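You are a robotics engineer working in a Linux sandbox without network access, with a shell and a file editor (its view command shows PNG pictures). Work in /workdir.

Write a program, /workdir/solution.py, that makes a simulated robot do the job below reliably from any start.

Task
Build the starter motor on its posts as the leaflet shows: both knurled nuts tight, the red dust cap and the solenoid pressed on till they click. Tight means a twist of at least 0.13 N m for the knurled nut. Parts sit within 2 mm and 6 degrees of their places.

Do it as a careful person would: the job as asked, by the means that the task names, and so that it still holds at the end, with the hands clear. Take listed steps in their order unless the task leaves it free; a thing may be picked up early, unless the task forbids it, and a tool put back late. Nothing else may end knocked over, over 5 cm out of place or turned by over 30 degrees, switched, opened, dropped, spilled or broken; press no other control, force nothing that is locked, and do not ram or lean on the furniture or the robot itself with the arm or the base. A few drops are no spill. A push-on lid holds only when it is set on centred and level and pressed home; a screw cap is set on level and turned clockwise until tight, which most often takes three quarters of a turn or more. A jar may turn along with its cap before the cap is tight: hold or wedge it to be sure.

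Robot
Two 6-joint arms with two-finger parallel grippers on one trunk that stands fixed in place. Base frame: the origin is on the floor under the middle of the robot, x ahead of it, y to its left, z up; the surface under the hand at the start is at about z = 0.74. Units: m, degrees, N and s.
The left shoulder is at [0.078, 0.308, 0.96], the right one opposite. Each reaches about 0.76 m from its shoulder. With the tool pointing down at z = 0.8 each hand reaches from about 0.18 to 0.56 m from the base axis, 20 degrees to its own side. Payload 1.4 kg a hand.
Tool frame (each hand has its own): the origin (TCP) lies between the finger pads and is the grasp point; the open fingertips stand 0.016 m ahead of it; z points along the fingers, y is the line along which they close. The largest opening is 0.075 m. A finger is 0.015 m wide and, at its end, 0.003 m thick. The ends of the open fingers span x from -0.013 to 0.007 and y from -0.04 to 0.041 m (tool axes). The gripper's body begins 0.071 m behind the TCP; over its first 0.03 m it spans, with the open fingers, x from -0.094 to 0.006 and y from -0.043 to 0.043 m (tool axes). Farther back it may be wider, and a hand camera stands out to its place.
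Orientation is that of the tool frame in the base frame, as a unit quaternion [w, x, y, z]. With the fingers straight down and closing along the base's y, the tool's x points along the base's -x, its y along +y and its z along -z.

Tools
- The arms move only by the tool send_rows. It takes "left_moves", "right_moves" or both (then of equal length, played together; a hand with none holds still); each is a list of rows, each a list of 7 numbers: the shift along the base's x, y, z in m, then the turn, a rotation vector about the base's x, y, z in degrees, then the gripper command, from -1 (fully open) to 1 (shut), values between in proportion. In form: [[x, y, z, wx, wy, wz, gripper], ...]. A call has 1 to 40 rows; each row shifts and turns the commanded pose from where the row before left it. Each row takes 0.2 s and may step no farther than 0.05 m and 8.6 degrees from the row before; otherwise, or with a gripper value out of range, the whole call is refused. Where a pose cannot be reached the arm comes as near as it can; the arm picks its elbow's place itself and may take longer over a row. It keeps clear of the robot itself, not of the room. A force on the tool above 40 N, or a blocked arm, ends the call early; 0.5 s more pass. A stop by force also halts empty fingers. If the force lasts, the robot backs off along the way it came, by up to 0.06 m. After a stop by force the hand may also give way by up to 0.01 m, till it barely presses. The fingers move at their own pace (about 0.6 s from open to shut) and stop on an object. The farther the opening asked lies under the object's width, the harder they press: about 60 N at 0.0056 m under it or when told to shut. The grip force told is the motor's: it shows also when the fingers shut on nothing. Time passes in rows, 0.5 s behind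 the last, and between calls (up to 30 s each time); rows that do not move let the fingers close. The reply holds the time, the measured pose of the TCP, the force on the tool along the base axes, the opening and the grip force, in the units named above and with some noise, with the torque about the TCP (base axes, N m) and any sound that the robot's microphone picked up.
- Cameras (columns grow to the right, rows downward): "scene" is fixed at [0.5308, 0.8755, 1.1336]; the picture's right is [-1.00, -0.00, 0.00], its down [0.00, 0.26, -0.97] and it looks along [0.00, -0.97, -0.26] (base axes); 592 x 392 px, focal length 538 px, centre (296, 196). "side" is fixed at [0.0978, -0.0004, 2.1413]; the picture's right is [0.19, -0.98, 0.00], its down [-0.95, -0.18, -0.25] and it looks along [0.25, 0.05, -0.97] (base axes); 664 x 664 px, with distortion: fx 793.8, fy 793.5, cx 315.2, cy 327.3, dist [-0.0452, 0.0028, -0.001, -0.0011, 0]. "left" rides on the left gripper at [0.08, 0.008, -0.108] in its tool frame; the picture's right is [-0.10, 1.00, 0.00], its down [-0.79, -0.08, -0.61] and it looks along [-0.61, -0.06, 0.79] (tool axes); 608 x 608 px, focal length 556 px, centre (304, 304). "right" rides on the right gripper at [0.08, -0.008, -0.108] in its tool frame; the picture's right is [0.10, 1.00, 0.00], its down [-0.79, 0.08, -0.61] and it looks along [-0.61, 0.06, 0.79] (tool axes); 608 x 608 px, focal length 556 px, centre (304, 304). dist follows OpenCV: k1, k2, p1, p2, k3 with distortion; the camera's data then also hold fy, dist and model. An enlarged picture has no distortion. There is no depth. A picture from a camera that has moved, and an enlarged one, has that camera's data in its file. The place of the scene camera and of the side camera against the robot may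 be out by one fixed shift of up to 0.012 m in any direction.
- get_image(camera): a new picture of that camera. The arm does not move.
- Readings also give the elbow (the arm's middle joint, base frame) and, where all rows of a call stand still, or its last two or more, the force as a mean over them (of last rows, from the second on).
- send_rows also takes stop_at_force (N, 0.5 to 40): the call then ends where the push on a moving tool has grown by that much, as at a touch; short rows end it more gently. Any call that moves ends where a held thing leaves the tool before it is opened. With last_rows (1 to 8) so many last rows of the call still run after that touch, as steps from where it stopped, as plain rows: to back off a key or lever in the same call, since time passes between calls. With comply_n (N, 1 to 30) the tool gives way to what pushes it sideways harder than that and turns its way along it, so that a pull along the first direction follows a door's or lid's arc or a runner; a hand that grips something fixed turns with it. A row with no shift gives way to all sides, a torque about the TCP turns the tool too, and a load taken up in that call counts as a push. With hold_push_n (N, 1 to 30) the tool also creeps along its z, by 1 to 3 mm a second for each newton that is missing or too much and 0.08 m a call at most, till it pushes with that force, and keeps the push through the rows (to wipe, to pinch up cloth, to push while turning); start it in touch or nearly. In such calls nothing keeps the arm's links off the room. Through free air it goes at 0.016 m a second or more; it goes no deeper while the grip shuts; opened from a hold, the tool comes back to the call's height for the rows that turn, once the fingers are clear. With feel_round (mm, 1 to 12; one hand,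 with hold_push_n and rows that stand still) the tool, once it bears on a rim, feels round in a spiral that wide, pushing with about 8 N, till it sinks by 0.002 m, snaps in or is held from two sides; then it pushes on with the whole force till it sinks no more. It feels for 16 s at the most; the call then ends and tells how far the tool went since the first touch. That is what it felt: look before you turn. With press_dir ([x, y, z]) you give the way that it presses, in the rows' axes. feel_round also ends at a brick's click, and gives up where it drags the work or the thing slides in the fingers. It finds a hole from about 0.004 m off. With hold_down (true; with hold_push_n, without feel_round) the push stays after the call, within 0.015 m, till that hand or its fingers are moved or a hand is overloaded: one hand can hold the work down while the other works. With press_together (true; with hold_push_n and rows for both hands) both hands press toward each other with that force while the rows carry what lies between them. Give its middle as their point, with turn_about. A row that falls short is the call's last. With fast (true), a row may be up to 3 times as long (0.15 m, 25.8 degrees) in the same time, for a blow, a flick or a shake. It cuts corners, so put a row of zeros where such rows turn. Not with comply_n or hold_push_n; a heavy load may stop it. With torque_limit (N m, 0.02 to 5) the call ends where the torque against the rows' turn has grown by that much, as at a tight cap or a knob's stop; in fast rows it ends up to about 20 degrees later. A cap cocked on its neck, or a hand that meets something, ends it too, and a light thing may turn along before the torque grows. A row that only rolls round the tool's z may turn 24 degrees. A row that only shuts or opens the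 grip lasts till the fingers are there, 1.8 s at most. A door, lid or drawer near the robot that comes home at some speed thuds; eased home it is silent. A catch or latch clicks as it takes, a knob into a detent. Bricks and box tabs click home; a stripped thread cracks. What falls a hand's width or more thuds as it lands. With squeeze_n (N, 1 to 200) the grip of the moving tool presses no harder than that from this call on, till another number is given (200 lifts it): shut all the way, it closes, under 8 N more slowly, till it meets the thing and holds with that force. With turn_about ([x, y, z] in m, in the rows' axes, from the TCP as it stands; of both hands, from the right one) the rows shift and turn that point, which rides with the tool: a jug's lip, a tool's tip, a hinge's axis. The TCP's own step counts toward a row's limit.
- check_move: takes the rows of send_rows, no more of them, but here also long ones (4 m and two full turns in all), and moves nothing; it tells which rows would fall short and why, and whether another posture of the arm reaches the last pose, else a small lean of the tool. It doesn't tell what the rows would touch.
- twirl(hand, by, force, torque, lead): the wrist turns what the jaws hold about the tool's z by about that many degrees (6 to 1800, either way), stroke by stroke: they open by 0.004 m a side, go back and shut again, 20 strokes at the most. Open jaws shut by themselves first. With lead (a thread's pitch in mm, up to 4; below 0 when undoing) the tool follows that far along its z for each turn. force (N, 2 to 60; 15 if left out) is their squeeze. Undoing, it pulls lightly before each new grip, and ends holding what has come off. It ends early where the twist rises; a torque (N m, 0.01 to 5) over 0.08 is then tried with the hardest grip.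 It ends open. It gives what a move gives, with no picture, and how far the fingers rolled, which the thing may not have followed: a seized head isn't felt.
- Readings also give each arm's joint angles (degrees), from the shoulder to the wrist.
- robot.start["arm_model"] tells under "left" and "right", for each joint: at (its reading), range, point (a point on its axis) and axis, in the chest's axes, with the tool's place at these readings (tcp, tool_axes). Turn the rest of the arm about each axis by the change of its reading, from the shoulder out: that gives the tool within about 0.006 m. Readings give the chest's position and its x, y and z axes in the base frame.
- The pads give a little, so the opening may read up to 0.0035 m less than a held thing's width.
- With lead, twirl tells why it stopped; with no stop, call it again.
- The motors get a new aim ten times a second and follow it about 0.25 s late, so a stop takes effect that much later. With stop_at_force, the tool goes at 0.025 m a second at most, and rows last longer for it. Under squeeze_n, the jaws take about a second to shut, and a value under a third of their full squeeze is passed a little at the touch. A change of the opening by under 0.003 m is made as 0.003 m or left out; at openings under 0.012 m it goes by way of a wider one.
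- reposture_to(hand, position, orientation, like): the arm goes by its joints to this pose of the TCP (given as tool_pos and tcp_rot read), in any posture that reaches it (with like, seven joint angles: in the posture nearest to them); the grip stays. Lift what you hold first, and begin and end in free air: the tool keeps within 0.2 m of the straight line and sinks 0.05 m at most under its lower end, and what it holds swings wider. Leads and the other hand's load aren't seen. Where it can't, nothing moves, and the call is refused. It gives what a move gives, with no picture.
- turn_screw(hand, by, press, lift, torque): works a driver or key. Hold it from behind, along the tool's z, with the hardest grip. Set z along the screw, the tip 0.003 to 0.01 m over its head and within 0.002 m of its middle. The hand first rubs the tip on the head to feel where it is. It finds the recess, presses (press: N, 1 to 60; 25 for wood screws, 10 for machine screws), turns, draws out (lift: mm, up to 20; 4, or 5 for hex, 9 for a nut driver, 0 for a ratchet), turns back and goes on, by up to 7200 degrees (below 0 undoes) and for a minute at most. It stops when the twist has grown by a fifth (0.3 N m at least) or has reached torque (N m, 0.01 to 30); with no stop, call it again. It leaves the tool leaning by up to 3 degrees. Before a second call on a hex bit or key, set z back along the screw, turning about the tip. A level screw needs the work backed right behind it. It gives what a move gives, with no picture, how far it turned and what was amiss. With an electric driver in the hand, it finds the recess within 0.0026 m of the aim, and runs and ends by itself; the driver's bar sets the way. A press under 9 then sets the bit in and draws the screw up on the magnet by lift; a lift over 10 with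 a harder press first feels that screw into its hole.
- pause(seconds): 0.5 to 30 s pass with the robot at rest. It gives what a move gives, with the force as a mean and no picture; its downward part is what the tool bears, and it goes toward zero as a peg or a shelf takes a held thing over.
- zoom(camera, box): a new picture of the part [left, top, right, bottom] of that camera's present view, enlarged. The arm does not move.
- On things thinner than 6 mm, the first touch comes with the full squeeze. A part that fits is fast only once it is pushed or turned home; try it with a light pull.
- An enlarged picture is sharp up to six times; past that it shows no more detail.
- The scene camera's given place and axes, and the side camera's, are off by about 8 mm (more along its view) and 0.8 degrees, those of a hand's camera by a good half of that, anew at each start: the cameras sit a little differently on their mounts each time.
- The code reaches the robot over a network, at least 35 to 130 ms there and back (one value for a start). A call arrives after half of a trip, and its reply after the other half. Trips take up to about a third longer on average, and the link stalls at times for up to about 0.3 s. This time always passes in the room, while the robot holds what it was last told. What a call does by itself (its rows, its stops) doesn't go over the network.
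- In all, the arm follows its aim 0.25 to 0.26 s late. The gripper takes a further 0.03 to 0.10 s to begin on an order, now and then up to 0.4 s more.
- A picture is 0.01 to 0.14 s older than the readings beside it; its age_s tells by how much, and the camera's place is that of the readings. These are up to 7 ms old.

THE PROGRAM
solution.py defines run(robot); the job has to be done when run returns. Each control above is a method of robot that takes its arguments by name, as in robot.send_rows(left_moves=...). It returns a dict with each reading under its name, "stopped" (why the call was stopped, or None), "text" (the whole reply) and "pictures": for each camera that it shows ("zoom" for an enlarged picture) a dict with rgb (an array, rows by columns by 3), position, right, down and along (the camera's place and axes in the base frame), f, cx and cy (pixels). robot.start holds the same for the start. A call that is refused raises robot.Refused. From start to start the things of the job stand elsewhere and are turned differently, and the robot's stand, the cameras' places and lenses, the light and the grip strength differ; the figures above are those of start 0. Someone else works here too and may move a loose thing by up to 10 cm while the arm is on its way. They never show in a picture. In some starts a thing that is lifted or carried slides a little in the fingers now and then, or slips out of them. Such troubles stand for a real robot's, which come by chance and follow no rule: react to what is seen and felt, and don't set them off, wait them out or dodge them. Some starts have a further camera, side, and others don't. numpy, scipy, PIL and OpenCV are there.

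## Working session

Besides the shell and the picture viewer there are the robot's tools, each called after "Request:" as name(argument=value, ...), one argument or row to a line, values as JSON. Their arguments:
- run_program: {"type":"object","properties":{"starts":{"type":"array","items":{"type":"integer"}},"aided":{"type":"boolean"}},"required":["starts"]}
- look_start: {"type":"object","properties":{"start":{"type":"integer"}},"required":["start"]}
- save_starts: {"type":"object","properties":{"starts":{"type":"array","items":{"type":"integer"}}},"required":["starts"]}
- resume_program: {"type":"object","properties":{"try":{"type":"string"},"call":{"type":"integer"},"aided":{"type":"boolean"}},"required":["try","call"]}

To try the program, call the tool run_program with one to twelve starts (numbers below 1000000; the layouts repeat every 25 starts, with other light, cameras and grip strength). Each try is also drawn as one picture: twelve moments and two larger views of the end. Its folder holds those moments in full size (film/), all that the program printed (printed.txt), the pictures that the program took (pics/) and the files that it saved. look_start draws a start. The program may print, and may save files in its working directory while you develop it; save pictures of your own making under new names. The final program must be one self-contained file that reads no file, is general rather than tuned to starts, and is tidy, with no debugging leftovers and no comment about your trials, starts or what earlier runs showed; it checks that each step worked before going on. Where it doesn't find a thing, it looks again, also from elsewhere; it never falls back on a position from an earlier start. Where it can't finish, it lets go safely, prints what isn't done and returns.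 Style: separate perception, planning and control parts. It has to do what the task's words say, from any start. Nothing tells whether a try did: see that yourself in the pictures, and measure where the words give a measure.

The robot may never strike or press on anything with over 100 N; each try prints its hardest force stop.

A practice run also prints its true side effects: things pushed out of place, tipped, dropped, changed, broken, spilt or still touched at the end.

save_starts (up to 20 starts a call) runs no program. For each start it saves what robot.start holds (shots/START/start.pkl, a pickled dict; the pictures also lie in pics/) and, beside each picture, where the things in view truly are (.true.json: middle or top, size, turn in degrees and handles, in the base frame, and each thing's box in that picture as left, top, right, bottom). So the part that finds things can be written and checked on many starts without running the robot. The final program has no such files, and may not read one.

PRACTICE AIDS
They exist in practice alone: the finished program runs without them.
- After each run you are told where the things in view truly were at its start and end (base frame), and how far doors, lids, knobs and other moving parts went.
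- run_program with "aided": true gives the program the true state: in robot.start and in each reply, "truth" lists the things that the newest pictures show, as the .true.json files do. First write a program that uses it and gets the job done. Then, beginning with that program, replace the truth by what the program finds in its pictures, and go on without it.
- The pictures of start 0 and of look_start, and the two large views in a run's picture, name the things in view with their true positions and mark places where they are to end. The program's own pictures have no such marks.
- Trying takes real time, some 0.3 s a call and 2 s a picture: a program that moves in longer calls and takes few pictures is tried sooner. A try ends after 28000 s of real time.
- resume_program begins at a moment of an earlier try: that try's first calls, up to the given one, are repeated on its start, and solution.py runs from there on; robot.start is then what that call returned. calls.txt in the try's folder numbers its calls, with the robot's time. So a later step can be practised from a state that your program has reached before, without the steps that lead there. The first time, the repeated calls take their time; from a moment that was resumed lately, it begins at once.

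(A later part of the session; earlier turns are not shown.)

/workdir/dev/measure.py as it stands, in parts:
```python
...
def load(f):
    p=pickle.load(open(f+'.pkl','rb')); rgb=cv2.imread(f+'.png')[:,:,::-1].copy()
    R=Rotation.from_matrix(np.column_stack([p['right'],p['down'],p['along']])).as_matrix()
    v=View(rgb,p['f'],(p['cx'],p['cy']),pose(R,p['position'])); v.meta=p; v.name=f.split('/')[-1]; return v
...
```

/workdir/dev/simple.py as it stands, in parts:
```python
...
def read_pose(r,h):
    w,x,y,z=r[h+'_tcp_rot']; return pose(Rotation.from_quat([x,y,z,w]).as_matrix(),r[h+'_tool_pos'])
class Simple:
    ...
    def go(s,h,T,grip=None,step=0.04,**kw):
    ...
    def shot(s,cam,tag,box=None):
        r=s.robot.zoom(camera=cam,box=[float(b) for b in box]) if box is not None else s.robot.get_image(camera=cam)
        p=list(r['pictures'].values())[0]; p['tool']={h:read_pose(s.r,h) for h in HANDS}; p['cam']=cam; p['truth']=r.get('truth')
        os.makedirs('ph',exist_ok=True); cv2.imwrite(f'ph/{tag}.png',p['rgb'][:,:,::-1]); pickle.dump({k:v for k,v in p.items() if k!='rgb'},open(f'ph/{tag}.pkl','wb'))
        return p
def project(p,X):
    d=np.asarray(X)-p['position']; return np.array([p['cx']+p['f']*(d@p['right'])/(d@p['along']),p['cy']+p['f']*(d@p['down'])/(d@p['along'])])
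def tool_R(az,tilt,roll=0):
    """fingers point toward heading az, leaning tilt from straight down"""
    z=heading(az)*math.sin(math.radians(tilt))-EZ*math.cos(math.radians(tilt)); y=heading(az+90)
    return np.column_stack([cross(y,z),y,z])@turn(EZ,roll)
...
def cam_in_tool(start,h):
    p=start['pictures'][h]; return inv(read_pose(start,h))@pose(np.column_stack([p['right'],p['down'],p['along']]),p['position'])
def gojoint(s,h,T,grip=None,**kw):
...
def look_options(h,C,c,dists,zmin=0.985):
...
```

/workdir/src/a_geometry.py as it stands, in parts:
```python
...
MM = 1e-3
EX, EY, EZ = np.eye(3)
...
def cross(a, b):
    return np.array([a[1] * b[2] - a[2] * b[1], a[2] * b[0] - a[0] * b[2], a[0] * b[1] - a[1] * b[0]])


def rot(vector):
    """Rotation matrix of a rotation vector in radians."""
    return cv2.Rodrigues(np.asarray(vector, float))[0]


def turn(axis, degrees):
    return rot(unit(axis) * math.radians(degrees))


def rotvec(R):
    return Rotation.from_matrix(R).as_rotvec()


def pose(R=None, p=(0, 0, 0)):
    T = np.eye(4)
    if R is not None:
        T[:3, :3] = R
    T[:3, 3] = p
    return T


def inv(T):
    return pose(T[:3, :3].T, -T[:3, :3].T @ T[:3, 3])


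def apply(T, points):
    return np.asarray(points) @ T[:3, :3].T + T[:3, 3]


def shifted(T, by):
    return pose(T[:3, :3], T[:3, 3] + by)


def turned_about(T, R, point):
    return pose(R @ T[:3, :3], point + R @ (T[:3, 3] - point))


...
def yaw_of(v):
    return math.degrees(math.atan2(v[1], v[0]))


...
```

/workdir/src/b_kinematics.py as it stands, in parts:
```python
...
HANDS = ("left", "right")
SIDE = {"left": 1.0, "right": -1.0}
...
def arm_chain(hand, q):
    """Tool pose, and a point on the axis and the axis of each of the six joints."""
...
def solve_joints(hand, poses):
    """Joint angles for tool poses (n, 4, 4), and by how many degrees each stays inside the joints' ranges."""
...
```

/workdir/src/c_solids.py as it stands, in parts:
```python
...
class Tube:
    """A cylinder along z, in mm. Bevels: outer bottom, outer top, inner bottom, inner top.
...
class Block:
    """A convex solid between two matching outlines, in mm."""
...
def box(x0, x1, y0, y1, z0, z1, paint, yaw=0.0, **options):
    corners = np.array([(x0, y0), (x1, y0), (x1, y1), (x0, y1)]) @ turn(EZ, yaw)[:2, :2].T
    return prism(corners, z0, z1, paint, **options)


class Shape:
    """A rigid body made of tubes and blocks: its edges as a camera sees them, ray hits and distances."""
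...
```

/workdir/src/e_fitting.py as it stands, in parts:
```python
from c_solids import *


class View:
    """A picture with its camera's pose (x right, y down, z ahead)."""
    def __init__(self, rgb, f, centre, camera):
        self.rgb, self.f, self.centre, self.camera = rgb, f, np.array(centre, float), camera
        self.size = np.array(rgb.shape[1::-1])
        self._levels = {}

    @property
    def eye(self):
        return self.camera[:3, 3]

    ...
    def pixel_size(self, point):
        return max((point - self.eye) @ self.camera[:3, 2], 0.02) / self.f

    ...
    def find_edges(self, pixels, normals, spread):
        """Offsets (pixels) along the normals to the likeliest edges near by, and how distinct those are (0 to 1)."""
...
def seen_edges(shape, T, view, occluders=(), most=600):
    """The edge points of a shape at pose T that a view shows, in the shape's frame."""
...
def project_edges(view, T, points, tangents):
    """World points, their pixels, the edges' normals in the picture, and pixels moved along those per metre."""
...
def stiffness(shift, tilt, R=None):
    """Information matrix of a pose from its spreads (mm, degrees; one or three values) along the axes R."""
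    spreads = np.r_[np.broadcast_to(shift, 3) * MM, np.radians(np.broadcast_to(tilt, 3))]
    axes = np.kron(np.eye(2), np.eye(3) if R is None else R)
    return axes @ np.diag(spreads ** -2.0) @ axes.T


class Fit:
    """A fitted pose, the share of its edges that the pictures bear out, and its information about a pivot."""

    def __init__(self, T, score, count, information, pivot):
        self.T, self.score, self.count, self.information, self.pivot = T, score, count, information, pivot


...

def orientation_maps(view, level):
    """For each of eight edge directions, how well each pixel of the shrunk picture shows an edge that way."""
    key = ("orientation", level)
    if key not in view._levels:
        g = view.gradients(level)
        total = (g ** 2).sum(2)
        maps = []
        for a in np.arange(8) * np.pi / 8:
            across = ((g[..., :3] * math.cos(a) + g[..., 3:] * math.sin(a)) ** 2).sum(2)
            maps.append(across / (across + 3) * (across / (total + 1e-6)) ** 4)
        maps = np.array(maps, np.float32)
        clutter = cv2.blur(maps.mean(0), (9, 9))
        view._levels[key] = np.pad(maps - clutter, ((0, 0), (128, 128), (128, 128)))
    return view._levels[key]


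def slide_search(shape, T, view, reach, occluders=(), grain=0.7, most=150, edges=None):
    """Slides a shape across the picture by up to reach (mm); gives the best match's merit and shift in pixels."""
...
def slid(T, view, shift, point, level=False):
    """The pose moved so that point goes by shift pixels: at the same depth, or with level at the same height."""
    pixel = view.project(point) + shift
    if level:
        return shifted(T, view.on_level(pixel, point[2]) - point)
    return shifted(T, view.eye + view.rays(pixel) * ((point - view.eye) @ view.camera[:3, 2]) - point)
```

```bash
cd /workdir
cat > src/d_parts.py <<'EOF'
from c_solids import *

BOARD_THICKNESS = 12 * MM
STUD, SEAT = 38.0, -58.0
FINGER_SECTIONS = [(16, 5.4, -5.45, 2.7), (5.5, 5.6, -14.9, 4.35), (-14.5, 7.4, -28.9, 6.55), (-36, 7.4, -51.4, 15.6),
                   (-51.5, 7.4, -77.4, 22), (-66, 7.4, -96, 25)]


def finger_shape(side):
    """A finger in the tool frame, its pad at y = 0. Each section gives z, front x, back x and thickness."""
    outlines = [[(front, 0, z), (front, side * thick, z), (back, side * thick, z), (back, 0, z)]
                for z, front, back, thick in FINGER_SECTIONS]
    return Shape([Block(a, b, "black") for a, b in zip(outlines, outlines[1:])])


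FINGERS = {side: finger_shape(side) for side in (-1, 1)}
GRIPPER_BODY = Shape([box(-96, 7, -47, 47, -89, -65, "black"), box(-93, -73, -16, 16, -112, -89, "black"),
                      Tube(29, -195, -89, "black", at=(-44, 0)), box(-20, 76, -12, 12, -131, -119, "black"),
                      box(72, 103, -22, 22, -138, -106, "black")])


def gripper_bodies(tool, width):
    return [(FINGERS[side], tool @ pose(p=EY * side * width / 2)) for side in (-1, 1)] + [(GRIPPER_BODY, tool)]


def housing_shape():
    """The housing on its posts. Its frame is the bench frame: z up from the board along the motor's axis."""
    slot, seat_slot, seat = (-90, 27), (90, 45), (0, SEAT)
    solids = [Tube(32, 53, 63, "steel", 26.25, (0.4, 0.5, 0, 1.2), notch=slot),
              Tube(32, 43, 53, "steel", 19.75, (0.5, 0.4), notch=slot),
              Tube(26.25, 43, 54, "steel", 18.55, (0, 0, 0, 1.2), notch=slot),
              Tube(22.4, 7.6, 43, "steel", 18.55, (1,)), Tube(18.55, 7.6, 11, "steel", 5.5),
              Tube(23, 54, 63, "steel", 11.35, (0.4, 0.4, 0, 1.2), at=seat, notch=seat_slot),
              Tube(23, 43, 54, "steel", 5.6, (0.5, 0.4), at=seat, notch=seat_slot),
              Tube(9.9, 0, 43, "black", at=(0, -64))]
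    for k in (-1, 1):
        post = (k * 53, 0)
        solids += [Tube(2.9, 54, 170, "steel", bevels=(0, 1), at=(k * STUD, 0)), Tube(9.9, 0, 43, "black", at=post),
                   Tube(10.95, 43, 54, "steel", 5.4, (0.4, 0.4), at=post),
                   Tube(5, 43, 56, "steel", bevels=(0, 1), at=post),
                   box(k * 30, k * 46, -9.05, 9.05, 43, 54, "steel"), box(k * 6.6, k * 15.5, -41, -28, 43, 62.7, "steel")]
    return Shape(solids)


HOUSING = housing_shape()
EOF
python3 - <<'EOF'
import re
s=open('/workdir/src/e_fitting.py').read()
a=s.index('class Fit:'); b=s.index('def orientation_maps')
new='''def carried(offset):
    """Turns a small motion (shift, turn) about one point into the same motion about the point offset from it."""
    M = np.eye(6)
    M[:3, 3:] = np.cross(EX * 0 + offset, np.eye(3))
    return M


def nudged(T, motion, point):
    return shifted(turned_about(T, rot(motion[3:]), point), motion[:3])


def motion_between(A, B, point):
    """The small motion about a point that takes pose A to pose B."""
    M = B @ inv(A)
    return np.r_[apply(M, point) - point, rotvec(M[:3, :3])]


class Fit:
    """A fitted pose, the share of its edges that each view bears out, and its information about a point."""

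    def __init__(self, T, scores, counts, information, point, seen_at):
        self.T, self.scores, self.counts = T, np.array(scores), np.array(counts)
        self.information, self.point, self.seen_at = information, point, seen_at
        self.count = self.counts.sum()
        self.score = self.scores @ self.counts / max(self.count, 1)

    def covariance(self, point):
        M = carried(point - self.point)
        return M @ np.linalg.inv(self.information) @ M.T


def view_doubt(view, shape, point):
    """Covariance of where a view puts a shape that no number of edges makes smaller."""
    ray = point - view.eye
    M = carried(point - view.doubt_point)
    doubt = M @ view.doubt @ M.T + np.diag([EDGE_BIAS ** 2] * 3 + [(EDGE_BIAS / shape.radius) ** 2] * 3)
    doubt[:3, :3] += np.outer(ray, ray) * (1.5 * EDGE_BIAS / shape.radius) ** 2
    return doubt


def match_edges(view, T, edges, spread):
    """For each edge point: the picture's nearest edge, how distinct that is, the search width and a weight."""
    points, tangents, rough, contour = edges
    world, pixels, normals, _ = project_edges(view, T, points, tangents)
    size = view.pixel_size(world.mean(0))
    width = np.hypot(max(spread / size, 1.0), rough / size)
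    offsets, distinct = view.find_edges(pixels, normals, width)
    return pixels + normals * offsets[:, None], distinct, width, np.where(contour, 1.0, 0.6)


def fit_pose(shape, start, views, prior, occluders=(), slack=2.0, pivot=None, expected=None, most=600, finest=0.12):
    """Pulls a shape's edges onto the edges of the views. slack (mm) is how far off the start may be.

    prior is the information matrix about the pose expected (the start if left out), for shifts of the pivot
    (in the shape's frame) and turns about it. Each view may see the shape a little off, as its doubt allows."""
    pivot = shape.middle if pivot is None else pivot
    expected = start if expected is None else expected
    T, information, offsets = start, prior, np.zeros((len(views), 6))
    scores, counts = np.zeros(len(views)), np.zeros(len(views))
    finest = max(finest * MM, min(view.pixel_size(apply(T, pivot)) for view in views))
    stages = max(int(math.log(finest / (slack * MM)) / math.log(0.62) + 0.6), 0)
    spreads = [slack * MM * 0.62 ** k for k in range(stages)] + [finest] * 2
    doubts = [view_doubt(view, shape, apply(T, pivot)) for view in views]
    for stage, spread in enumerate(spreads):
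        seen_at = [nudged(T, offset, apply(T, pivot)) for offset in offsets]
        if stage % 3 == 0 or stage == len(spreads) - 1:
            edges = [seen_edges(shape, at, view, occluders, most) for view, at in zip(views, seen_at)]
        matches = {k: match_edges(view, seen_at[k], edges[k], spread)
                   for k, view in enumerate(views) if len(edges[k][0]) > 3}
        for _ in range(2):
            centre = apply(T, pivot)
            information, pull = prior.copy(), -prior @ motion_between(expected, T, apply(expected, pivot))
            terms, scores[:], counts[:] = {}, 0, 0
            for k, (targets, distinct, width, weight) in matches.items():
                world, pixels, normals, rates = project_edges(views[k], nudged(T, offsets[k], centre), *edges[k][:2])
                residual = ((targets - pixels) * normals).sum(1)
                J = np.c_[rates, np.cross(world - centre, rates)]
                w = distinct * weight / (1 + (residual / width) ** 2) ** 1.5 / (2 * width) ** 2
                H = (J.T * w) @ J
                K = np.linalg.inv(np.eye(6) + H @ doubts[k])
                terms[k] = K @ H, K @ (J.T @ (w * residual) + H @ offsets[k])
                information, pull = information + terms[k][0], pull + terms[k][1]
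                borne = np.minimum(distinct * 1.5, 1) / (1 + (residual / width / 1.5) ** 4)
                scores[k], counts[k] = borne @ weight / weight.sum(), len(weight)
            step = np.linalg.solve(information, pull)
            T = nudged(T, step, centre)
            for k, (H, b) in terms.items():
                offsets[k] = doubts[k] @ (b - H @ step)
    centre = apply(T, pivot)
    return Fit(T, scores, counts, information, centre, [nudged(T, offset, centre) for offset in offsets])


'''
s=s[:a]+new.replace('EX * 0 + offset','offset')+s[b:]
s=s.replace('from c_solids import *\n','from d_parts import *\n\nEDGE_BIAS = 0.08 * MM\n')
s=s.replace("        self._levels = {}\n","        self.doubt, self.doubt_point = np.zeros((6, 6)), np.zeros(3)\n        self._levels = {}\n",1)
open('/workdir/src/e_fitting.py','w').write(s)
EOF
cat > scratch/t_carry.py <<'EOF'
import sys; sys.path.insert(0,'/workdir/src')
from e_fitting import *
m=np.r_[.001,.002,0,.01,-.02,.005]; p=np.array([.1,.2,.3]); o=np.array([.05,-.02,.1]); T=nudged(np.eye(4),m,p)
print(motion_between(np.eye(4),T,p+o), carried(o)@m)
EOF
python3 scratch/t_carry.py
```

```text
[-0.00090596  0.00124132  0.00077718  0.01       -0.02        0.005     ] [-0.0009   0.00125  0.0008   0.01    -0.02     0.005  ]
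```

```bash
cd /workdir; cat > scratch/t_house.py <<'EOF'
import sys; sys.path.insert(0,'/workdir/dev')
from measure import *
def mkview(p):
    R=Rotation.from_matrix(np.column_stack([p['right'],p['down'],p['along']])).as_matrix()
    return View(p['rgb'],p['f'],(p['cx'],p['cy']),pose(R,p['position']))
def board_middle(view):
    xs,ys=np.meshgrid(np.arange(0.1,0.8,0.004),np.arange(-0.45,0.5,0.004),indexing='ij')
    px=view.project(np.dstack([xs,ys,0*xs+0.752])).astype(np.float32)
    top=cv2.remap(view.rgb,px[...,0],px[...,1],cv2.INTER_LINEAR).astype(float)+10
    blue=((top[...,2]/top[...,0]>1.25)&(top[...,1]>55)).astype(np.float32)
    s=cv2.GaussianBlur(cv2.blur(blue,(137,75),borderType=cv2.BORDER_CONSTANT),(0,0),3); k=np.unravel_index(s.argmax(),s.shape)
    return np.array([xs[k],ys[k],0.752]),s.max()
def find(view,c,yaws=range(0,360,10)):
    C=[]
    for yaw in yaws:
        T=pose(turn(EZ,yaw),c); m,s=slide_search(HOUSING,T,view,70,grain=1.5,most=200); C.append((m,slid(T,view,s,apply(T,HOUSING.middle))))
    C.sort(key=lambda a:-a[0])
    F=[fit_pose(HOUSING,T,[view],stiffness(40,(1,1,8)),slack=5) for m,T in C[:4]]
    return max(F,key=lambda f:f.score),C
if __name__=='__main__':
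  for s in range(25):
    st=pickle.load(open(f'shots/{s}/start.pkl','rb')); v=mkview(st['pictures']['scene']); t=time.time(); c,q=board_middle(v); f,C=find(v,c)
    print(s,c,round(q,2),f.T[:3,3],round(yaw_of(f.T[:3,0]),1),round(f.score,2),np.round([c[0] for c in C[:5]],2),round(time.time()-t,1))
EOF
python3 scratch/t_house.py
```

```text
0 [ 0.488 -0.062  0.752] 0.61 [ 0.463 -0.013  0.765] -1.3 0.7 [0.21 0.17 0.17 0.16 0.16] 0.3
1 [ 0.44  -0.018  0.752] 0.69 [ 0.416 -0.011  0.751] 0.2 0.64 [0.26 0.22 0.21 0.18 0.17] 0.3
2 [0.436 0.002 0.752] 0.67 [0.425 0.046 0.768] -0.1 0.68 [0.25 0.18 0.16 0.14 0.12] 0.2
3 [0.476 0.126 0.752] 0.71 [0.441 0.152 0.76 ] 1.1 0.63 [0.17 0.15 0.14 0.12 0.12] 0.2
4 [0.444 0.062 0.752] 0.59 [0.434 0.059 0.745] 0.7 0.65 [0.29 0.18 0.17 0.14 0.13] 0.2
5 [ 0.464 -0.018  0.752] 0.63 [0.442 0.005 0.757] 0.9 0.65 [0.28 0.27 0.22 0.19 0.19] 0.2
6 [0.464 0.062 0.752] 0.64 [0.426 0.092 0.762] 0.0 0.65 [0.2  0.2  0.15 0.14 0.14] 0.2
7 [ 0.42  -0.01   0.752] 0.7 [0.398 0.014 0.758] 0.1 0.68 [0.27 0.16 0.16 0.14 0.11] 0.2
8 [ 0.424 -0.01   0.752] 0.69 [0.401 0.039 0.766] -0.6 0.69 [0.19 0.16 0.15 0.13 0.13] 0.2
9 [0.452 0.046 0.752] 0.66 [0.429 0.061 0.756] -0.6 0.65 [0.25 0.21 0.18 0.16 0.15] 0.2
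10 [0.492 0.038 0.752] 0.82 [0.47  0.061 0.758] -0.2 0.67 [0.28 0.18 0.17 0.17 0.12] 0.2
11 [ 0.456 -0.058  0.752] 0.67 [ 0.427 -0.036  0.76 ] 1.0 0.69 [0.23 0.18 0.16 0.15 0.15] 0.2
12 [0.44  0.042 0.752] 0.73 [0.417 0.052 0.751] 0.2 0.67 [0.26 0.21 0.19 0.15 0.15] 0.2
13 [0.448 0.122 0.752] 0.64 [0.429 0.114 0.746] 0.4 0.63 [0.24 0.2  0.17 0.15 0.14] 0.2
14 [0.448 0.07  0.752] 0.79 [0.42  0.102 0.761] 0.4 0.68 [0.22 0.18 0.16 0.16 0.15] 0.2
15 [0.512 0.062 0.752] 0.76 [0.485 0.09  0.761] 1.0 0.68 [0.21 0.18 0.16 0.16 0.15] 0.2
16 [0.404 0.07  0.752] 0.62 [0.378 0.084 0.754] -0.1 0.64 [0.23 0.18 0.17 0.15 0.13] 0.2
17 [0.396 0.082 0.752] 0.66 [0.39  0.123 0.766] -0.1 0.7 [0.28 0.19 0.18 0.15 0.15] 0.3
18 [ 0.388 -0.022  0.752] 0.71 [ 0.363 -0.002  0.757] -0.7 0.64 [0.23 0.21 0.18 0.17 0.17] 0.3
19 [0.44  0.03  0.752] 0.65 [0.42  0.049 0.756] -0.7 0.67 [0.26 0.21 0.17 0.15 0.15] 0.3
20 [ 0.424 -0.006  0.752] 0.64 [0.388 0.03  0.764] 1.1 0.67 [0.23 0.2  0.19 0.17 0.17] 0.3
21 [ 0.408 -0.014  0.752] 0.66 [ 0.389 -0.024  0.742] 0.9 0.67 [0.27 0.22 0.18 0.17 0.17] 0.3
22 [0.468 0.062 0.752] 0.69 [0.439 0.086 0.758] 0.4 0.61 [0.19 0.18 0.15 0.14 0.14] 0.3
23 [0.372 0.046 0.752] 0.53 [0.347 0.039 0.745] 0.9 0.65 [0.26 0.19 0.19 0.19 0.17] 0.3
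24 [ 0.488 -0.082  0.752] 0.73 [ 0.474 -0.049  0.762] -0.5 0.68 [0.24 0.18 0.17 0.17 0.14] 0.3
```

```bash
cd /workdir; cat > solution.py <<'EOF'
import sys; sys.path.insert(0,'/workdir/dev'); sys.path.insert(0,'/workdir/scratch')
from simple import *
from t_house import *
def run(robot):
    t0=time.time(); s=Simple(robot); log=[]; rng=np.random.default_rng(1)
    v=mkview(robot.start['pictures']['scene']); c,_=board_middle(v); H=find(v,c)[0].T; c=H[:3,3]+[0,-0.015,0.06]
    park={h:pose(tool_R(SIDE[h]*10,10),[0.3,SIDE[h]*0.42,1.02]) for h in HANDS}
    for h in HANDS: gojoint(s,h,park[h])
    print([k for k in s.r if k not in robot.start], list(s.r.get('pictures',{}))); print(s.r['text'][:700])
    def note(h,kind):
        r=s.r; log.append(dict(hand=h,kind=kind,aim=solve_joints(h,s.cmd[h])[0][0],q=np.delete(r[h+'_joint angles'],2),tool=read_pose(r,h),elbow=r[h+'_elbow'],force=r[h+'_wrist_force'],t=r['t'],stopped=r['stopped']))
    for h in HANDS:
        C=cam_in_tool(robot.start,h); opts=look_options(h,C,c,(0.3,0.36),zmin=0.965)
        Q=solve_joints(h,np.array([o[1] for o in opts]))[0]; pick=[0]
        while len(pick)<22: pick.append(int(np.min([np.linalg.norm((Q-Q[k])*[2,1,1,1,1,.7],axis=1) for k in pick],0).argmax()))
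        order=[]; cur=solve_joints(h,s.cmd[h])[0][0]
        while pick:
            k=min(pick,key=lambda k:np.abs(Q[k]-cur).max()); pick.remove(k); order.append(k); cur=Q[k]
        for n,k in enumerate(order):
            gojoint(s,h,opts[k][1]); note(h,'big')
            for m in range(5):
                if m==0: T=s.cmd[h]
                else: T=arm_chain(h,solve_joints(h,s.cmd[h])[0][0]+rng.normal(0,(0,.5,.25,1.0,.5)[m],6))[0]
                s.go(h,T); note(h,'small' if m else 'still')
                if m==0 or (m==4 and n%2==0):
                    cam=s.cmd[h]@C; p=dict(position=cam[:3,3],right=cam[:3,0],down=cam[:3,1],along=cam[:3,2],f=556,cx=304,cy=304); u=np.clip(project(p,c),170,438)
                    s.shot(h,f'{h}_{n:02d}_{m}',[u[0]-170,u[1]-170,u[0]+170,u[1]+170]); log[-1]['shot']=f'{h}_{n:02d}_{m}'
        gojoint(s,h,park[h])
    pickle.dump((H,log),open('log.pkl','wb')); print('wall',t0%10000,time.time()%10000,s.r['t'])
EOF
```

```text
(no output)
```

Request:
run_program(
  starts=[2,3],
)

```text
start 2: the program ran to its end; ended at 262 s after 334 calls; force stops 0; side effects: none; picture: runs/010_start2/film.png
truly, at the start (base frame, m): pinion drive middle [0.481, -0.278, 0.758], turned -30.0 degrees; shift fork middle [0.348, 0.314, 0.76], turned -129.0 degrees; ring gear middle [0.278, 0.207, 0.756], turned -160.0 degrees; planet carrier middle [0.613, -0.156, 0.773], turned 174.0 degrees; planet gear middle [0.282, 0.13, 0.744], turned -53.0 degrees; planet gear middle [0.628, -0.076, 0.744], turned -176.0 degrees; planet gear middle [0.569, -0.09, 0.756], turned -19.0 degrees; gear cover plate middle [0.313, -0.003, 0.758], turned -150.0 degrees; starter armature middle [0.592, 0.188, 0.803], turned 51.0 degrees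; field frame middle [0.623, 0.299, 0.786], turned 43.0 degrees; brush plate middle [0.454, 0.175, 0.759], turned -90.0 degrees; end bracket middle [0.46, 0.295, 0.764], turned -23.0 degrees; solenoid plunger middle [0.641, 0.103, 0.762], turned -21.0 degrees; return spring middle [0.342, 0.06, 0.763], turned -156.0 degrees; knurled nut middle [0.52, 0.209, 0.758], turned 137.0 degrees; knurled nut middle [0.33, -0.203, 0.758], turned -75.0 degrees
truly, at the end (base frame, m): pinion drive middle [0.481, -0.278, 0.758], turned -30.0 degrees; shift fork middle [0.348, 0.314, 0.76], turned -129.0 degrees; ring gear middle [0.278, 0.207, 0.756], turned -160.0 degrees; planet carrier middle [0.613, -0.156, 0.773], turned 174.0 degrees; planet gear middle [0.282, 0.13, 0.744], turned -53.0 degrees; planet gear middle [0.628, -0.076, 0.744], turned -176.0 degrees; planet gear middle [0.569, -0.09, 0.756], turned -19.0 degrees; gear cover plate middle [0.313, -0.003, 0.758], turned -150.0 degrees; starter armature middle [0.592, 0.188, 0.803], turned 51.0 degrees; field frame middle [0.623, 0.299, 0.786], turned 43.0 degrees; brush plate middle [0.454, 0.175, 0.759], turned -90.0 degrees; end bracket middle [0.46, 0.295, 0.764], turned -23.0 degrees; solenoid plunger middle [0.641, 0.103, 0.762], turned -21.0 degrees; return spring middle [0.342, 0.06, 0.763], turned -156.0 degrees; knurled nut middle [0.52, 0.209, 0.758], turned 137.0 degrees; knurled nut middle [0.33, -0.203, 0.758], turned -75.0 degrees
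["right joints allow a turn about the tool's z of"] []
t: 3.7
left_tool_pos: [0.299, 0.4223, 1.0196]
left_tcp_rot: [0.082, -0.085, 0.993, 0.008]
left_wrist_force: [1.7, 1.3, 1.1]
left_torque: [0.0, 0.03, -0.05]
left_width: 0.0749
left_grasp_force: 0.0
left_joint angles: [-26.1, 0.6, 0.0, 94.0, 76.2, 87.4, -16.1]
left_elbow: [0.0811, 0.31, 1.224]
right_tool_pos: [0.2983, -0.4211, 1.0191]
right_tcp_rot: [0.084, 0.089, 0.992, -0.01]
right_wrist_force: [4.2, -0.8, 2.8]
right_torque: [-0.02, 0.03, -0.02]
right_width: 0.0749
right_grasp_force: 0.1
right_joint angles: [-25.9, 0.1, 0.0, 94.7, 75.8, 87.7, -15.4]
right_elbow: [0.078, -0.309, 1.2239]
right joints allow a turn about the tool's z of: [140.0, -100.0]
chest position: [-0.0001, 0.0001, 0.96]
ch
wall 8639.346863985062 8838.693041563034 262.4

start 3: the program ran to its end; ended at 255 s after 334 calls; force stops 0; side effects: none; picture: runs/010_start3/film.png
truly, at the start (base frame, m): pinion drive middle [0.605, -0.15, 0.761], turned 96.0 degrees; shift fork middle [0.368, 0.008, 0.76], turned -118.0 degrees; ring gear middle [0.333, 0.411, 0.762], turned -19.0 degrees; planet carrier middle [0.424, -0.084, 0.785], turned 11.0 degrees; planet gear middle [0.512, 0.011, 0.756], turned 44.0 degrees; planet gear middle [0.584, 0.112, 0.756], turned -120.0 degrees; planet gear middle [0.53, -0.072, 0.756], turned 30.0 degrees; gear cover plate middle [0.284, 0.059, 0.753], turned -3.0 degrees; starter armature middle [0.271, 0.21, 0.791], turned -61.0 degrees; field frame middle [0.634, 0.336, 0.786], turned -169.0 degrees; brush plate middle [0.46, 0.26, 0.759], turned -126.0 degrees; end bracket middle [0.451, 0.402, 0.764], turned -148.0 degrees; solenoid plunger middle [0.653, -0.05, 0.762],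 turned 147.0 degrees; return spring middle [0.627, 0.233, 0.746], turned -87.0 degrees; knurled nut middle [0.337, -0.164, 0.746], turned -53.0 degrees; knurled nut middle [0.305, -0.11, 0.758], turned 39.0 degrees
truly, at the end (base frame, m): pinion drive middle [0.605, -0.15, 0.761], turned 96.0 degrees; shift fork middle [0.368, 0.008, 0.76], turned -118.0 degrees; ring gear middle [0.333, 0.411, 0.762], turned -19.0 degrees; planet carrier middle [0.424, -0.084, 0.785], turned 11.0 degrees; planet gear middle [0.512, 0.011, 0.756], turned 44.0 degrees; planet gear middle [0.584, 0.112, 0.756], turned -120.0 degrees; planet gear middle [0.53, -0.072, 0.756], turned 30.0 degrees; gear cover plate middle [0.284, 0.059, 0.753], turned -3.0 degrees; starter armature middle [0.271, 0.21, 0.791], turned -61.0 degrees; field frame middle [0.634, 0.336, 0.786], turned -169.0 degrees; brush plate middle [0.46, 0.26, 0.759], turned -126.0 degrees; end bracket middle [0.451, 0.402, 0.764], turned -148.0 degrees; solenoid plunger middle [0.653, -0.05, 0.762], turned 147.0 degrees; return spring middle [0.627, 0.233, 0.746], turned -87.0 degrees; knurled nut middle [0.337, -0.164, 0.746], turned -53.0 degrees; knurled nut middle [0.305, -0.11, 0.758], turned 39.0 degrees
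["right joints allow a turn about the tool's z of"] []
t: 4.7
left_tool_pos: [0.3001, 0.4192, 1.0211]
left_tcp_rot: [0.084, -0.088, 0.993, 0.01]
left_wrist_force: [3.3, 1.2, 2.1]
left_torque: [0.04, 0.04, 0.02]
left_width: 0.075
left_grasp_force: 0.2
left_joint angles: [-25.4, 0.4, 0.0, 93.9, 76.3, 87.7, -15.0]
left_elbow: [0.08, 0.3089, 1.2238]
right_tool_pos: [0.3027, -0.4115, 1.0212]
right_tcp_rot: [0.084, 0.072, 0.994, 0.003]
right_wrist_force: [3.4, 4.0, 3.9]
right_torque: [-0.49, -0.13, 0.2]
right_width: 0.0747
right_grasp_force: 0.0
right_joint angles: [-24.5, 0.6, 0.0, 93.7, 76.7, 86.2, -15.9]
right_elbow: [0.0811, -0.309, 1.2241]
right joints allow a turn about the tool's z of: [140.0, -100.0]
chest position: [0.0, 0.0002, 0.9602]
chest
wall 8639.184192180634 8849.927197694778 255.2
```

```bash
cd /workdir
cat > scratch/fr0.py <<'EOF'
import sys; sys.path.insert(0,'/workdir/dev')
from measure import *
def jac(h,q):
    T,P,A=arm_chain(h,q); return T,np.vstack([np.cross(A,T[:3,3]-P).T,A.T])*math.pi/180,P,A
def best_q(e):
    h=e['hand']; q=np.array(e['q'],float); T,J,P,A=jac(h,q)
    r=np.r_[np.zeros(6),(e['tool'][:3,3]-T[:3,3])/1e-4,rotvec(e['tool'][:3,:3]@T[:3,:3].T)/1e-3]
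    M=np.vstack([np.eye(6)/0.04,J[:3]/1e-4,J[3:]/1e-3]); x=np.linalg.lstsq(M,r,rcond=None)[0]
    return q+x,r-M@x
def torques(h,q):
    T,P,A=arm_chain(h,q); ms=[(1.5,(P[1]+P[2])/2,2),(1.0,(P[2]+P[3])/2,3),(0.4,P[4],4),(0.8,apply(T,[-.035,0,-.11]),6)]
    t=np.zeros(6)
    for m,c,n in ms: t[:n]+=-9.81*m*np.cross(A[:n],c-P[:n])[:,2]
    return t
if __name__=='__main__':
  for s in (2,3):
    H,log=pickle.load(open(f'runs/010_start{s}/log.pkl','rb'))
    for h in HANDS:
        L=[e for e in log if e['hand']==h]; Q,R=map(np.array,zip(*[best_q(e) for e in L])); A=np.array([e['aim'] for e in L]); kind=np.array([e['kind'] for e in L]); tq=np.array([torques(h,q) for q in Q])
        dq=np.diff(Q,axis=0,prepend=Q[:1]); lag=A-Q
        print(s,h,'resid',R.std(0).round(1),'still move',dq[kind=='still'].std(0))
        for j in range(6):
            k=(kind=='small')&(abs(dq[:,j])>0.1); X=np.c_[np.ones(k.sum()),np.sign(dq[k,j]),tq[k,j]]; x=np.linalg.lstsq(X,lag[k,j],rcond=None)[0]; r=lag[k,j]-X@x
            kb=np.roll(kind=='big',1); sb=np.sign(np.roll(dq[:,j],1))[kb]; rb=(lag[kb,j]-x[0]-x[2]*tq[kb,j])*sb/x[1]
            print('  j',j,'n',k.sum(),'b,d,g',x,'res %.3f'%r.std(),'after big: %.2f+-%.2f'%(rb.mean(),rb.std()),'corr size %.2f'%np.corrcoef(r*X[:,1],abs(dq[k,j]))[0,1],'corr load %.2f'%np.corrcoef(r*X[:,1],abs(tq[k,j])+1e-9*np.arange(k.sum()))[0,1])
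EOF
python3 scratch/fr0.py
```

```text
2 left resid [0.8 0.6 0.5 0.5 0.5 0.4 0.4 0.4 0.3 0.7 0.7 0.7] still move [0.05  0.051 0.085 0.045 0.036 0.083]
  j 0 n 62 b,d,g [0.029 0.134 0.   ] res 0.162 after big: 1.01+-1.14 corr size 0.09 corr load 0.07
  j 1 n 41 b,d,g [-0.15   0.307  0.026] res 0.225 after big: 1.17+-0.74 corr size 0.17 corr load 0.49
  j 2 n 48 b,d,g [ 1.174  0.242 -0.282] res 0.260 after big: 1.80+-1.09 corr size -0.06 corr load 0.41
  j 3 n 65 b,d,g [-0.142  0.147  0.239] res 0.253 after big: 0.87+-1.98 corr size -0.01 corr load 0.46
  j 4 n 55 b,d,g [0.029 0.219 0.134] res 0.211 after big: 1.67+-0.69 corr size -0.02 corr load 0.18
  j 5 n 60 b,d,g [ 0.174  0.233 -1.929] res 0.180 after big: 1.30+-0.99 corr size -0.13 corr load 0.02
2 right resid [0.7 0.7 0.5 0.6 0.5 0.4 0.4 0.4 0.3 0.7 0.6 0.6] still move [0.052 0.034 0.098 0.034 0.06  0.046]
  j 0 n 64 b,d,g [0.008 0.2   0.   ] res 0.149 after big: 0.73+-0.73 corr size 0.15 corr load -0.17
  j 1 n 52 b,d,g [ 0.138  0.519 -0.028] res 0.286 after big: 1.25+-0.56 corr size -0.10 corr load 0.26
  j 2 n 45 b,d,g [-0.098  0.233 -0.007] res 0.343 after big: 1.98+-1.97 corr size 0.04 corr load 0.39
  j 3 n 62 b,d,g [ 0.065  0.154 -0.088] res 0.287 after big: 1.88+-2.45 corr size 0.13 corr load 0.26
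  j 4 n 50 b,d,g [-0.053  0.252 -0.46 ] res 0.212 after big: 1.39+-0.67 corr size 0.23 corr load 0.34
  j 5 n 64 b,d,g [-0.097  0.2    1.859] res 0.208 after big: 1.49+-0.96 corr size 0.15 corr load -0.08
3 left resid [0.7 0.6 0.6 0.5 0.5 0.4 0.4 0.4 0.3 0.7 0.7 0.6] still move [0.048 0.041 0.02  0.04  0.039 0.04 ]
  j 0 n 59 b,d,g [0.032 0.139 0.   ] res 0.170 after big: 1.29+-1.48 corr size 0.13 corr load -0.07
  j 1 n 35 b,d,g [-0.069  0.424  0.009] res 0.231 after big: 1.14+-0.66 corr size 0.05 corr load 0.08
  j 2 n 47 b,d,g [ 2.658  0.363 -0.6  ] res 0.270 after big: 1.64+-0.85 corr size -0.12 corr load 0.16
  j 3 n 55 b,d,g [-0.062  0.199  0.292] res 0.276 after big: 1.55+-1.13 corr size 0.12 corr load 0.04
  j 4 n 50 b,d,g [ 0.042  0.245 -0.451] res 0.207 after big: 1.50+-0.80 corr size 0.18 corr load 0.40
  j 5 n 58 b,d,g [-0.036  0.134  0.512] res 0.192 after big: 1.65+-1.53 corr size 0.23 corr load -0.32
3 right resid [0.7 0.7 0.6 0.6 0.5 0.4 0.3 0.4 0.3 0.6 0.7 0.7] still move [0.053 0.034 0.088 0.033 0.048 0.049]
  j 0 n 63 b,d,g [0.024 0.146 0.   ] res 0.193 after big: 0.61+-1.15 corr size -0.08 corr load 0.05
  j 1 n 45 b,d,g [ 0.023  0.591 -0.008] res 0.361 after big: 1.04+-0.74 corr size -0.03 corr load -0.06
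  j 2 n 56 b,d,g [ 2.303  0.013 -0.553] res 0.616 after big: 43.43+-40.75 corr size -0.18 corr load 0.17
  j 3 n 58 b,d,g [ 0.186  0.026 -0.173] res 0.435 after big: 9.07+-18.06 corr size -0.08 corr load 0.44
  j 4 n 49 b,d,g [-0.005  0.28  -0.089] res 0.223 after big: 1.25+-0.57 corr size 0.20 corr load 0.21
  j 5 n 64 b,d,g [-0.013  0.233 -1.249] res 0.197 after big: 1.06+-0.78 corr size 0.18 corr load 0.07
```

```bash
cd /workdir; python3 -c "import matplotlib; print(matplotlib.__version__)"; cat > tools/plot.py <<'EOF'
import cv2,numpy as np
COL=[(200,0,0),(0,0,220),(0,150,0),(150,0,150),(0,140,200),(90,90,90)]
def panel(series,title='',size=(320,260),lines=False,lim=None):
    W,H=size; im=np.full((H,W,3),255,np.uint8); X=np.concatenate([np.asarray(s[0],float) for s in series]); Y=np.concatenate([np.asarray(s[1],float) for s in series])
    x0,x1,y0,y1=lim or (X.min(),X.max()+1e-9,Y.min(),Y.max()+1e-9)
    f=lambda x,y:(int(10+(x-x0)/(x1-x0)*(W-20)),int(H-14-(y-y0)/(y1-y0)*(H-34)))
    cv2.line(im,f(x0,0),f(x1,0),(190,190,190)); cv2.line(im,f(0,y0),f(0,y1),(190,190,190))
    for k,(x,y) in enumerate(series):
        P=[f(a,b) for a,b in zip(x,y)]
        for p in P: cv2.circle(im,p,2,COL[k%6],-1)
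        if lines: cv2.polylines(im,[np.array(P)],False,COL[k%6],1)
    cv2.putText(im,f'{title} y {y0:.2f}..{y1:.2f}',(3,12),0,.4,(0,0,0)); cv2.putText(im,f'x {x0:.2f}..{x1:.2f}',(3,H-3),0,.4,(0,0,0)); cv2.rectangle(im,(0,0),(W-1,H-1),(0,0,0))
    return im
def grid(ims,cols,out):
    ims=list(ims)+[np.zeros_like(ims[0])]*(-len(ims)%cols); cv2.imwrite(out,np.vstack([np.hstack(ims[i:i+cols]) for i in range(0,len(ims),cols)]))
EOF
cat > scratch/fr1.py <<'EOF'
import sys; sys.path.insert(0,'/workdir/scratch')
from fr0 import *; from plot import *
ims=[]
for s,h in ((2,'left'),(2,'right'),(3,'right')):
    H,log=pickle.load(open(f'runs/010_start{s}/log.pkl','rb'))
    L=[e for e in log if e['hand']==h]; Q,R=map(np.array,zip(*[best_q(e) for e in L])); A=np.array([e['aim'] for e in L]); kind=np.array([e['kind'] for e in L])
    dq=np.diff(Q,axis=0,prepend=Q[:1]); lag=A-Q; k=kind=='small'; kb=np.roll(kind=='big',1)
    pre=A-np.roll(Q,1,0)
    for j in range(6): ims.append(panel([(pre[k,j],dq[k,j]),(2.9*np.sign(np.roll(dq[:,j],1))[kb],lag[kb,j])],f'{s}{h} j{j}',lim=(-3,3,-3,3),size=(300,300)))
grid(ims,6,'scratch/m1.png')
EOF
python3 scratch/fr1.py
```

```text
Traceback (most recent call last):
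  File "<string>", line 1, in <module>
    import matplotlib; print(matplotlib.__version__)
    ^^^^^^^^^^^^^^^^^
ModuleNotFoundError: No module named 'matplotlib'
```

View /workdir/scratch/m1.png

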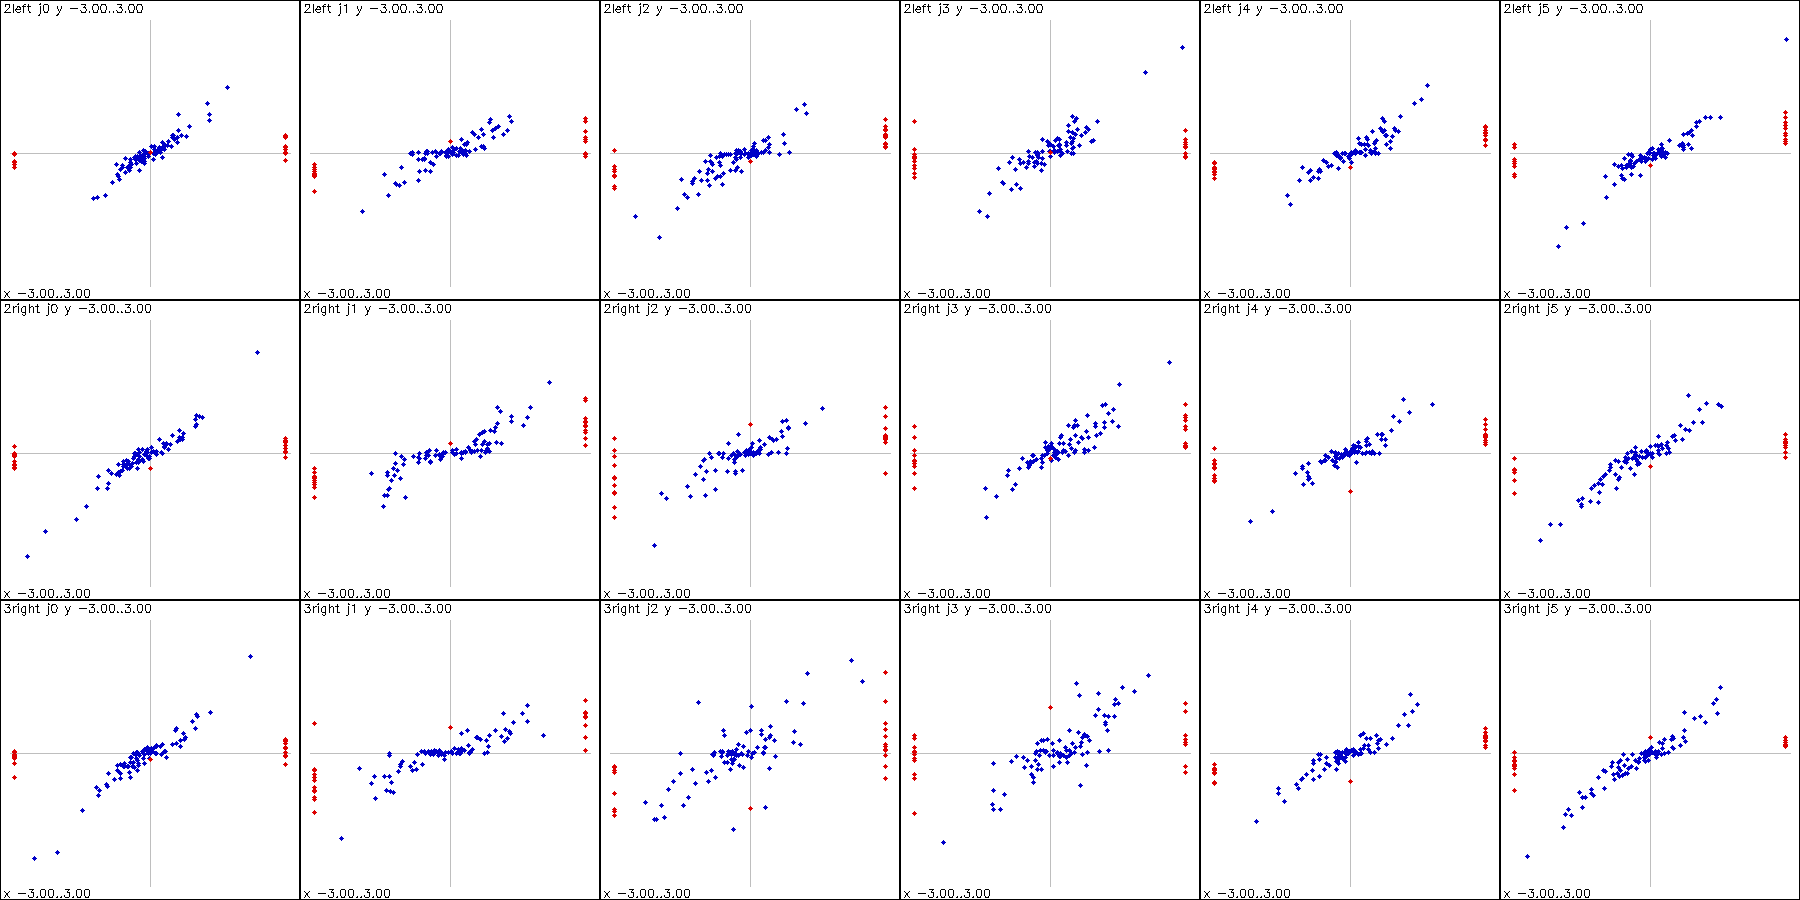

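```bash
cd /workdir; cat > solution.py <<'EOF'
import sys; sys.path.insert(0,'/workdir/dev'); sys.path.insert(0,'/workdir/scratch')
from simple import *
def run(robot):
    s=Simple(robot); log=[]; h='right'
    def note(kind):
        r=s.r; log.append(dict(hand=h,kind=kind,cmd=s.cmd[h].copy(),aim=solve_joints(h,s.cmd[h])[0][0],q=np.delete(r[h+'_joint angles'],2),tool=read_pose(r,h),elbow=r[h+'_elbow'],force=r[h+'_wrist_force'],torque=r[h+'_torque'],t=r['t'],stopped=r['stopped']))
    gojoint(s,'left',pose(tool_R(10,10),[0.3,0.42,1.02]))
    gojoint(s,h,pose(tool_R(40,30),[0.42,-0.03,0.98])); note('big')
    for k in range(4): s.go(h,s.cmd[h]); note('still')
    for sg,n in ((1,15),(-1,30),(1,30)):
        for k in range(n): s.go(h,arm_chain(h,solve_joints(h,s.cmd[h])[0][0]+sg*0.1)[0]); note('joint')
    for sg,n in ((-1,16),(1,16),(-1,16)):
        for k in range(n): s.go(h,shifted(s.cmd[h],EZ*sg*0.0008)); note('z')
    for k in range(4): s.r=robot.pause(seconds=2); note('still')
    for sg,n in ((-1,8),(1,8),(-1,8)):
        for k in range(n): s.go(h,arm_chain(h,solve_joints(h,s.cmd[h])[0][0]+sg*0.6)[0]); note('joint')
    pickle.dump(log,open('log.pkl','wb'))
EOF
cat > scratch/fr2.py <<'EOF'
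import sys; sys.path.insert(0,'/workdir/scratch')
from fr0 import *; from plot import *
L=pickle.load(open(sys.argv[1]+'/log.pkl','rb')); Q,R=map(np.array,zip(*[best_q(e) for e in L])); A=np.array([e['aim'] for e in L]); n=np.arange(len(L))
ims=[panel([(n,A[:,j]-A[0,j]),(n,Q[:,j]-A[0,j]),(n,A[:,j]-Q[:,j])],f'j{j}',size=(620,400),lines=True) for j in range(6)]
ims+=[panel([(n,[(e['cmd'][j,3]-e['tool'][j,3])*1e3 for e in L]),(n,[e['force'][j] for e in L])],'xyz'[j],size=(620,400),lines=True) for j in range(3)]
grid(ims,3,'scratch/m1.png')
EOF
```

```text
(no output)
```

Request:
run_program(
  starts=[3],
)

```text
start 3: the program ran to its end; ended at 130 s after 157 calls; force stops 0; side effects: none; picture: runs/011_start3/film.png
truly, at the start (base frame, m): pinion drive middle [0.605, -0.15, 0.761], turned 96.0 degrees; shift fork middle [0.368, 0.008, 0.76], turned -118.0 degrees; ring gear middle [0.333, 0.411, 0.762], turned -19.0 degrees; planet carrier middle [0.424, -0.084, 0.785], turned 11.0 degrees; planet gear middle [0.512, 0.011, 0.756], turned 44.0 degrees; planet gear middle [0.584, 0.112, 0.756], turned -120.0 degrees; planet gear middle [0.53, -0.072, 0.756], turned 30.0 degrees; gear cover plate middle [0.284, 0.059, 0.753], turned -3.0 degrees; starter armature middle [0.271, 0.21, 0.791], turned -61.0 degrees; field frame middle [0.634, 0.336, 0.786], turned -169.0 degrees; brush plate middle [0.46, 0.26, 0.759], turned -126.0 degrees; end bracket middle [0.451, 0.402, 0.764], turned -148.0 degrees; solenoid plunger middle [0.653, -0.05, 0.762], turned 147.0 degrees; return spring middle [0.627, 0.233, 0.746], turned -87.0 degrees; knurled nut middle [0.337, -0.164, 0.746], turned -53.0 degrees; knurled nut middle [0.305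, -0.11, 0.758], turned 39.0 degrees
truly, at the end (base frame, m): pinion drive middle [0.605, -0.15, 0.761], turned 96.0 degrees; shift fork middle [0.368, 0.008, 0.76], turned -118.0 degrees; ring gear middle [0.333, 0.411, 0.762], turned -19.0 degrees; planet carrier middle [0.424, -0.084, 0.785], turned 11.0 degrees; planet gear middle [0.512, 0.011, 0.756], turned 44.0 degrees; planet gear middle [0.584, 0.112, 0.756], turned -120.0 degrees; planet gear middle [0.53, -0.072, 0.756], turned 30.0 degrees; gear cover plate middle [0.284, 0.059, 0.753], turned -3.0 degrees; starter armature middle [0.271, 0.21, 0.791], turned -61.0 degrees; field frame middle [0.634, 0.336, 0.786], turned -169.0 degrees; brush plate middle [0.46, 0.26, 0.759], turned -126.0 degrees; end bracket middle [0.451, 0.402, 0.764], turned -148.0 degrees; solenoid plunger middle [0.653, -0.05, 0.762], turned 147.0 degrees; return spring middle [0.627, 0.233, 0.746], turned -87.0 degrees; knurled nut middle [0.337, -0.164, 0.746], turned -53.0 degrees; knurled nut middle [0.305, -0.11, 0.758], turned 39.0 degrees
```

```bash
cd /workdir; python3 scratch/fr2.py runs/011_start3
```

```text
(no output)
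```

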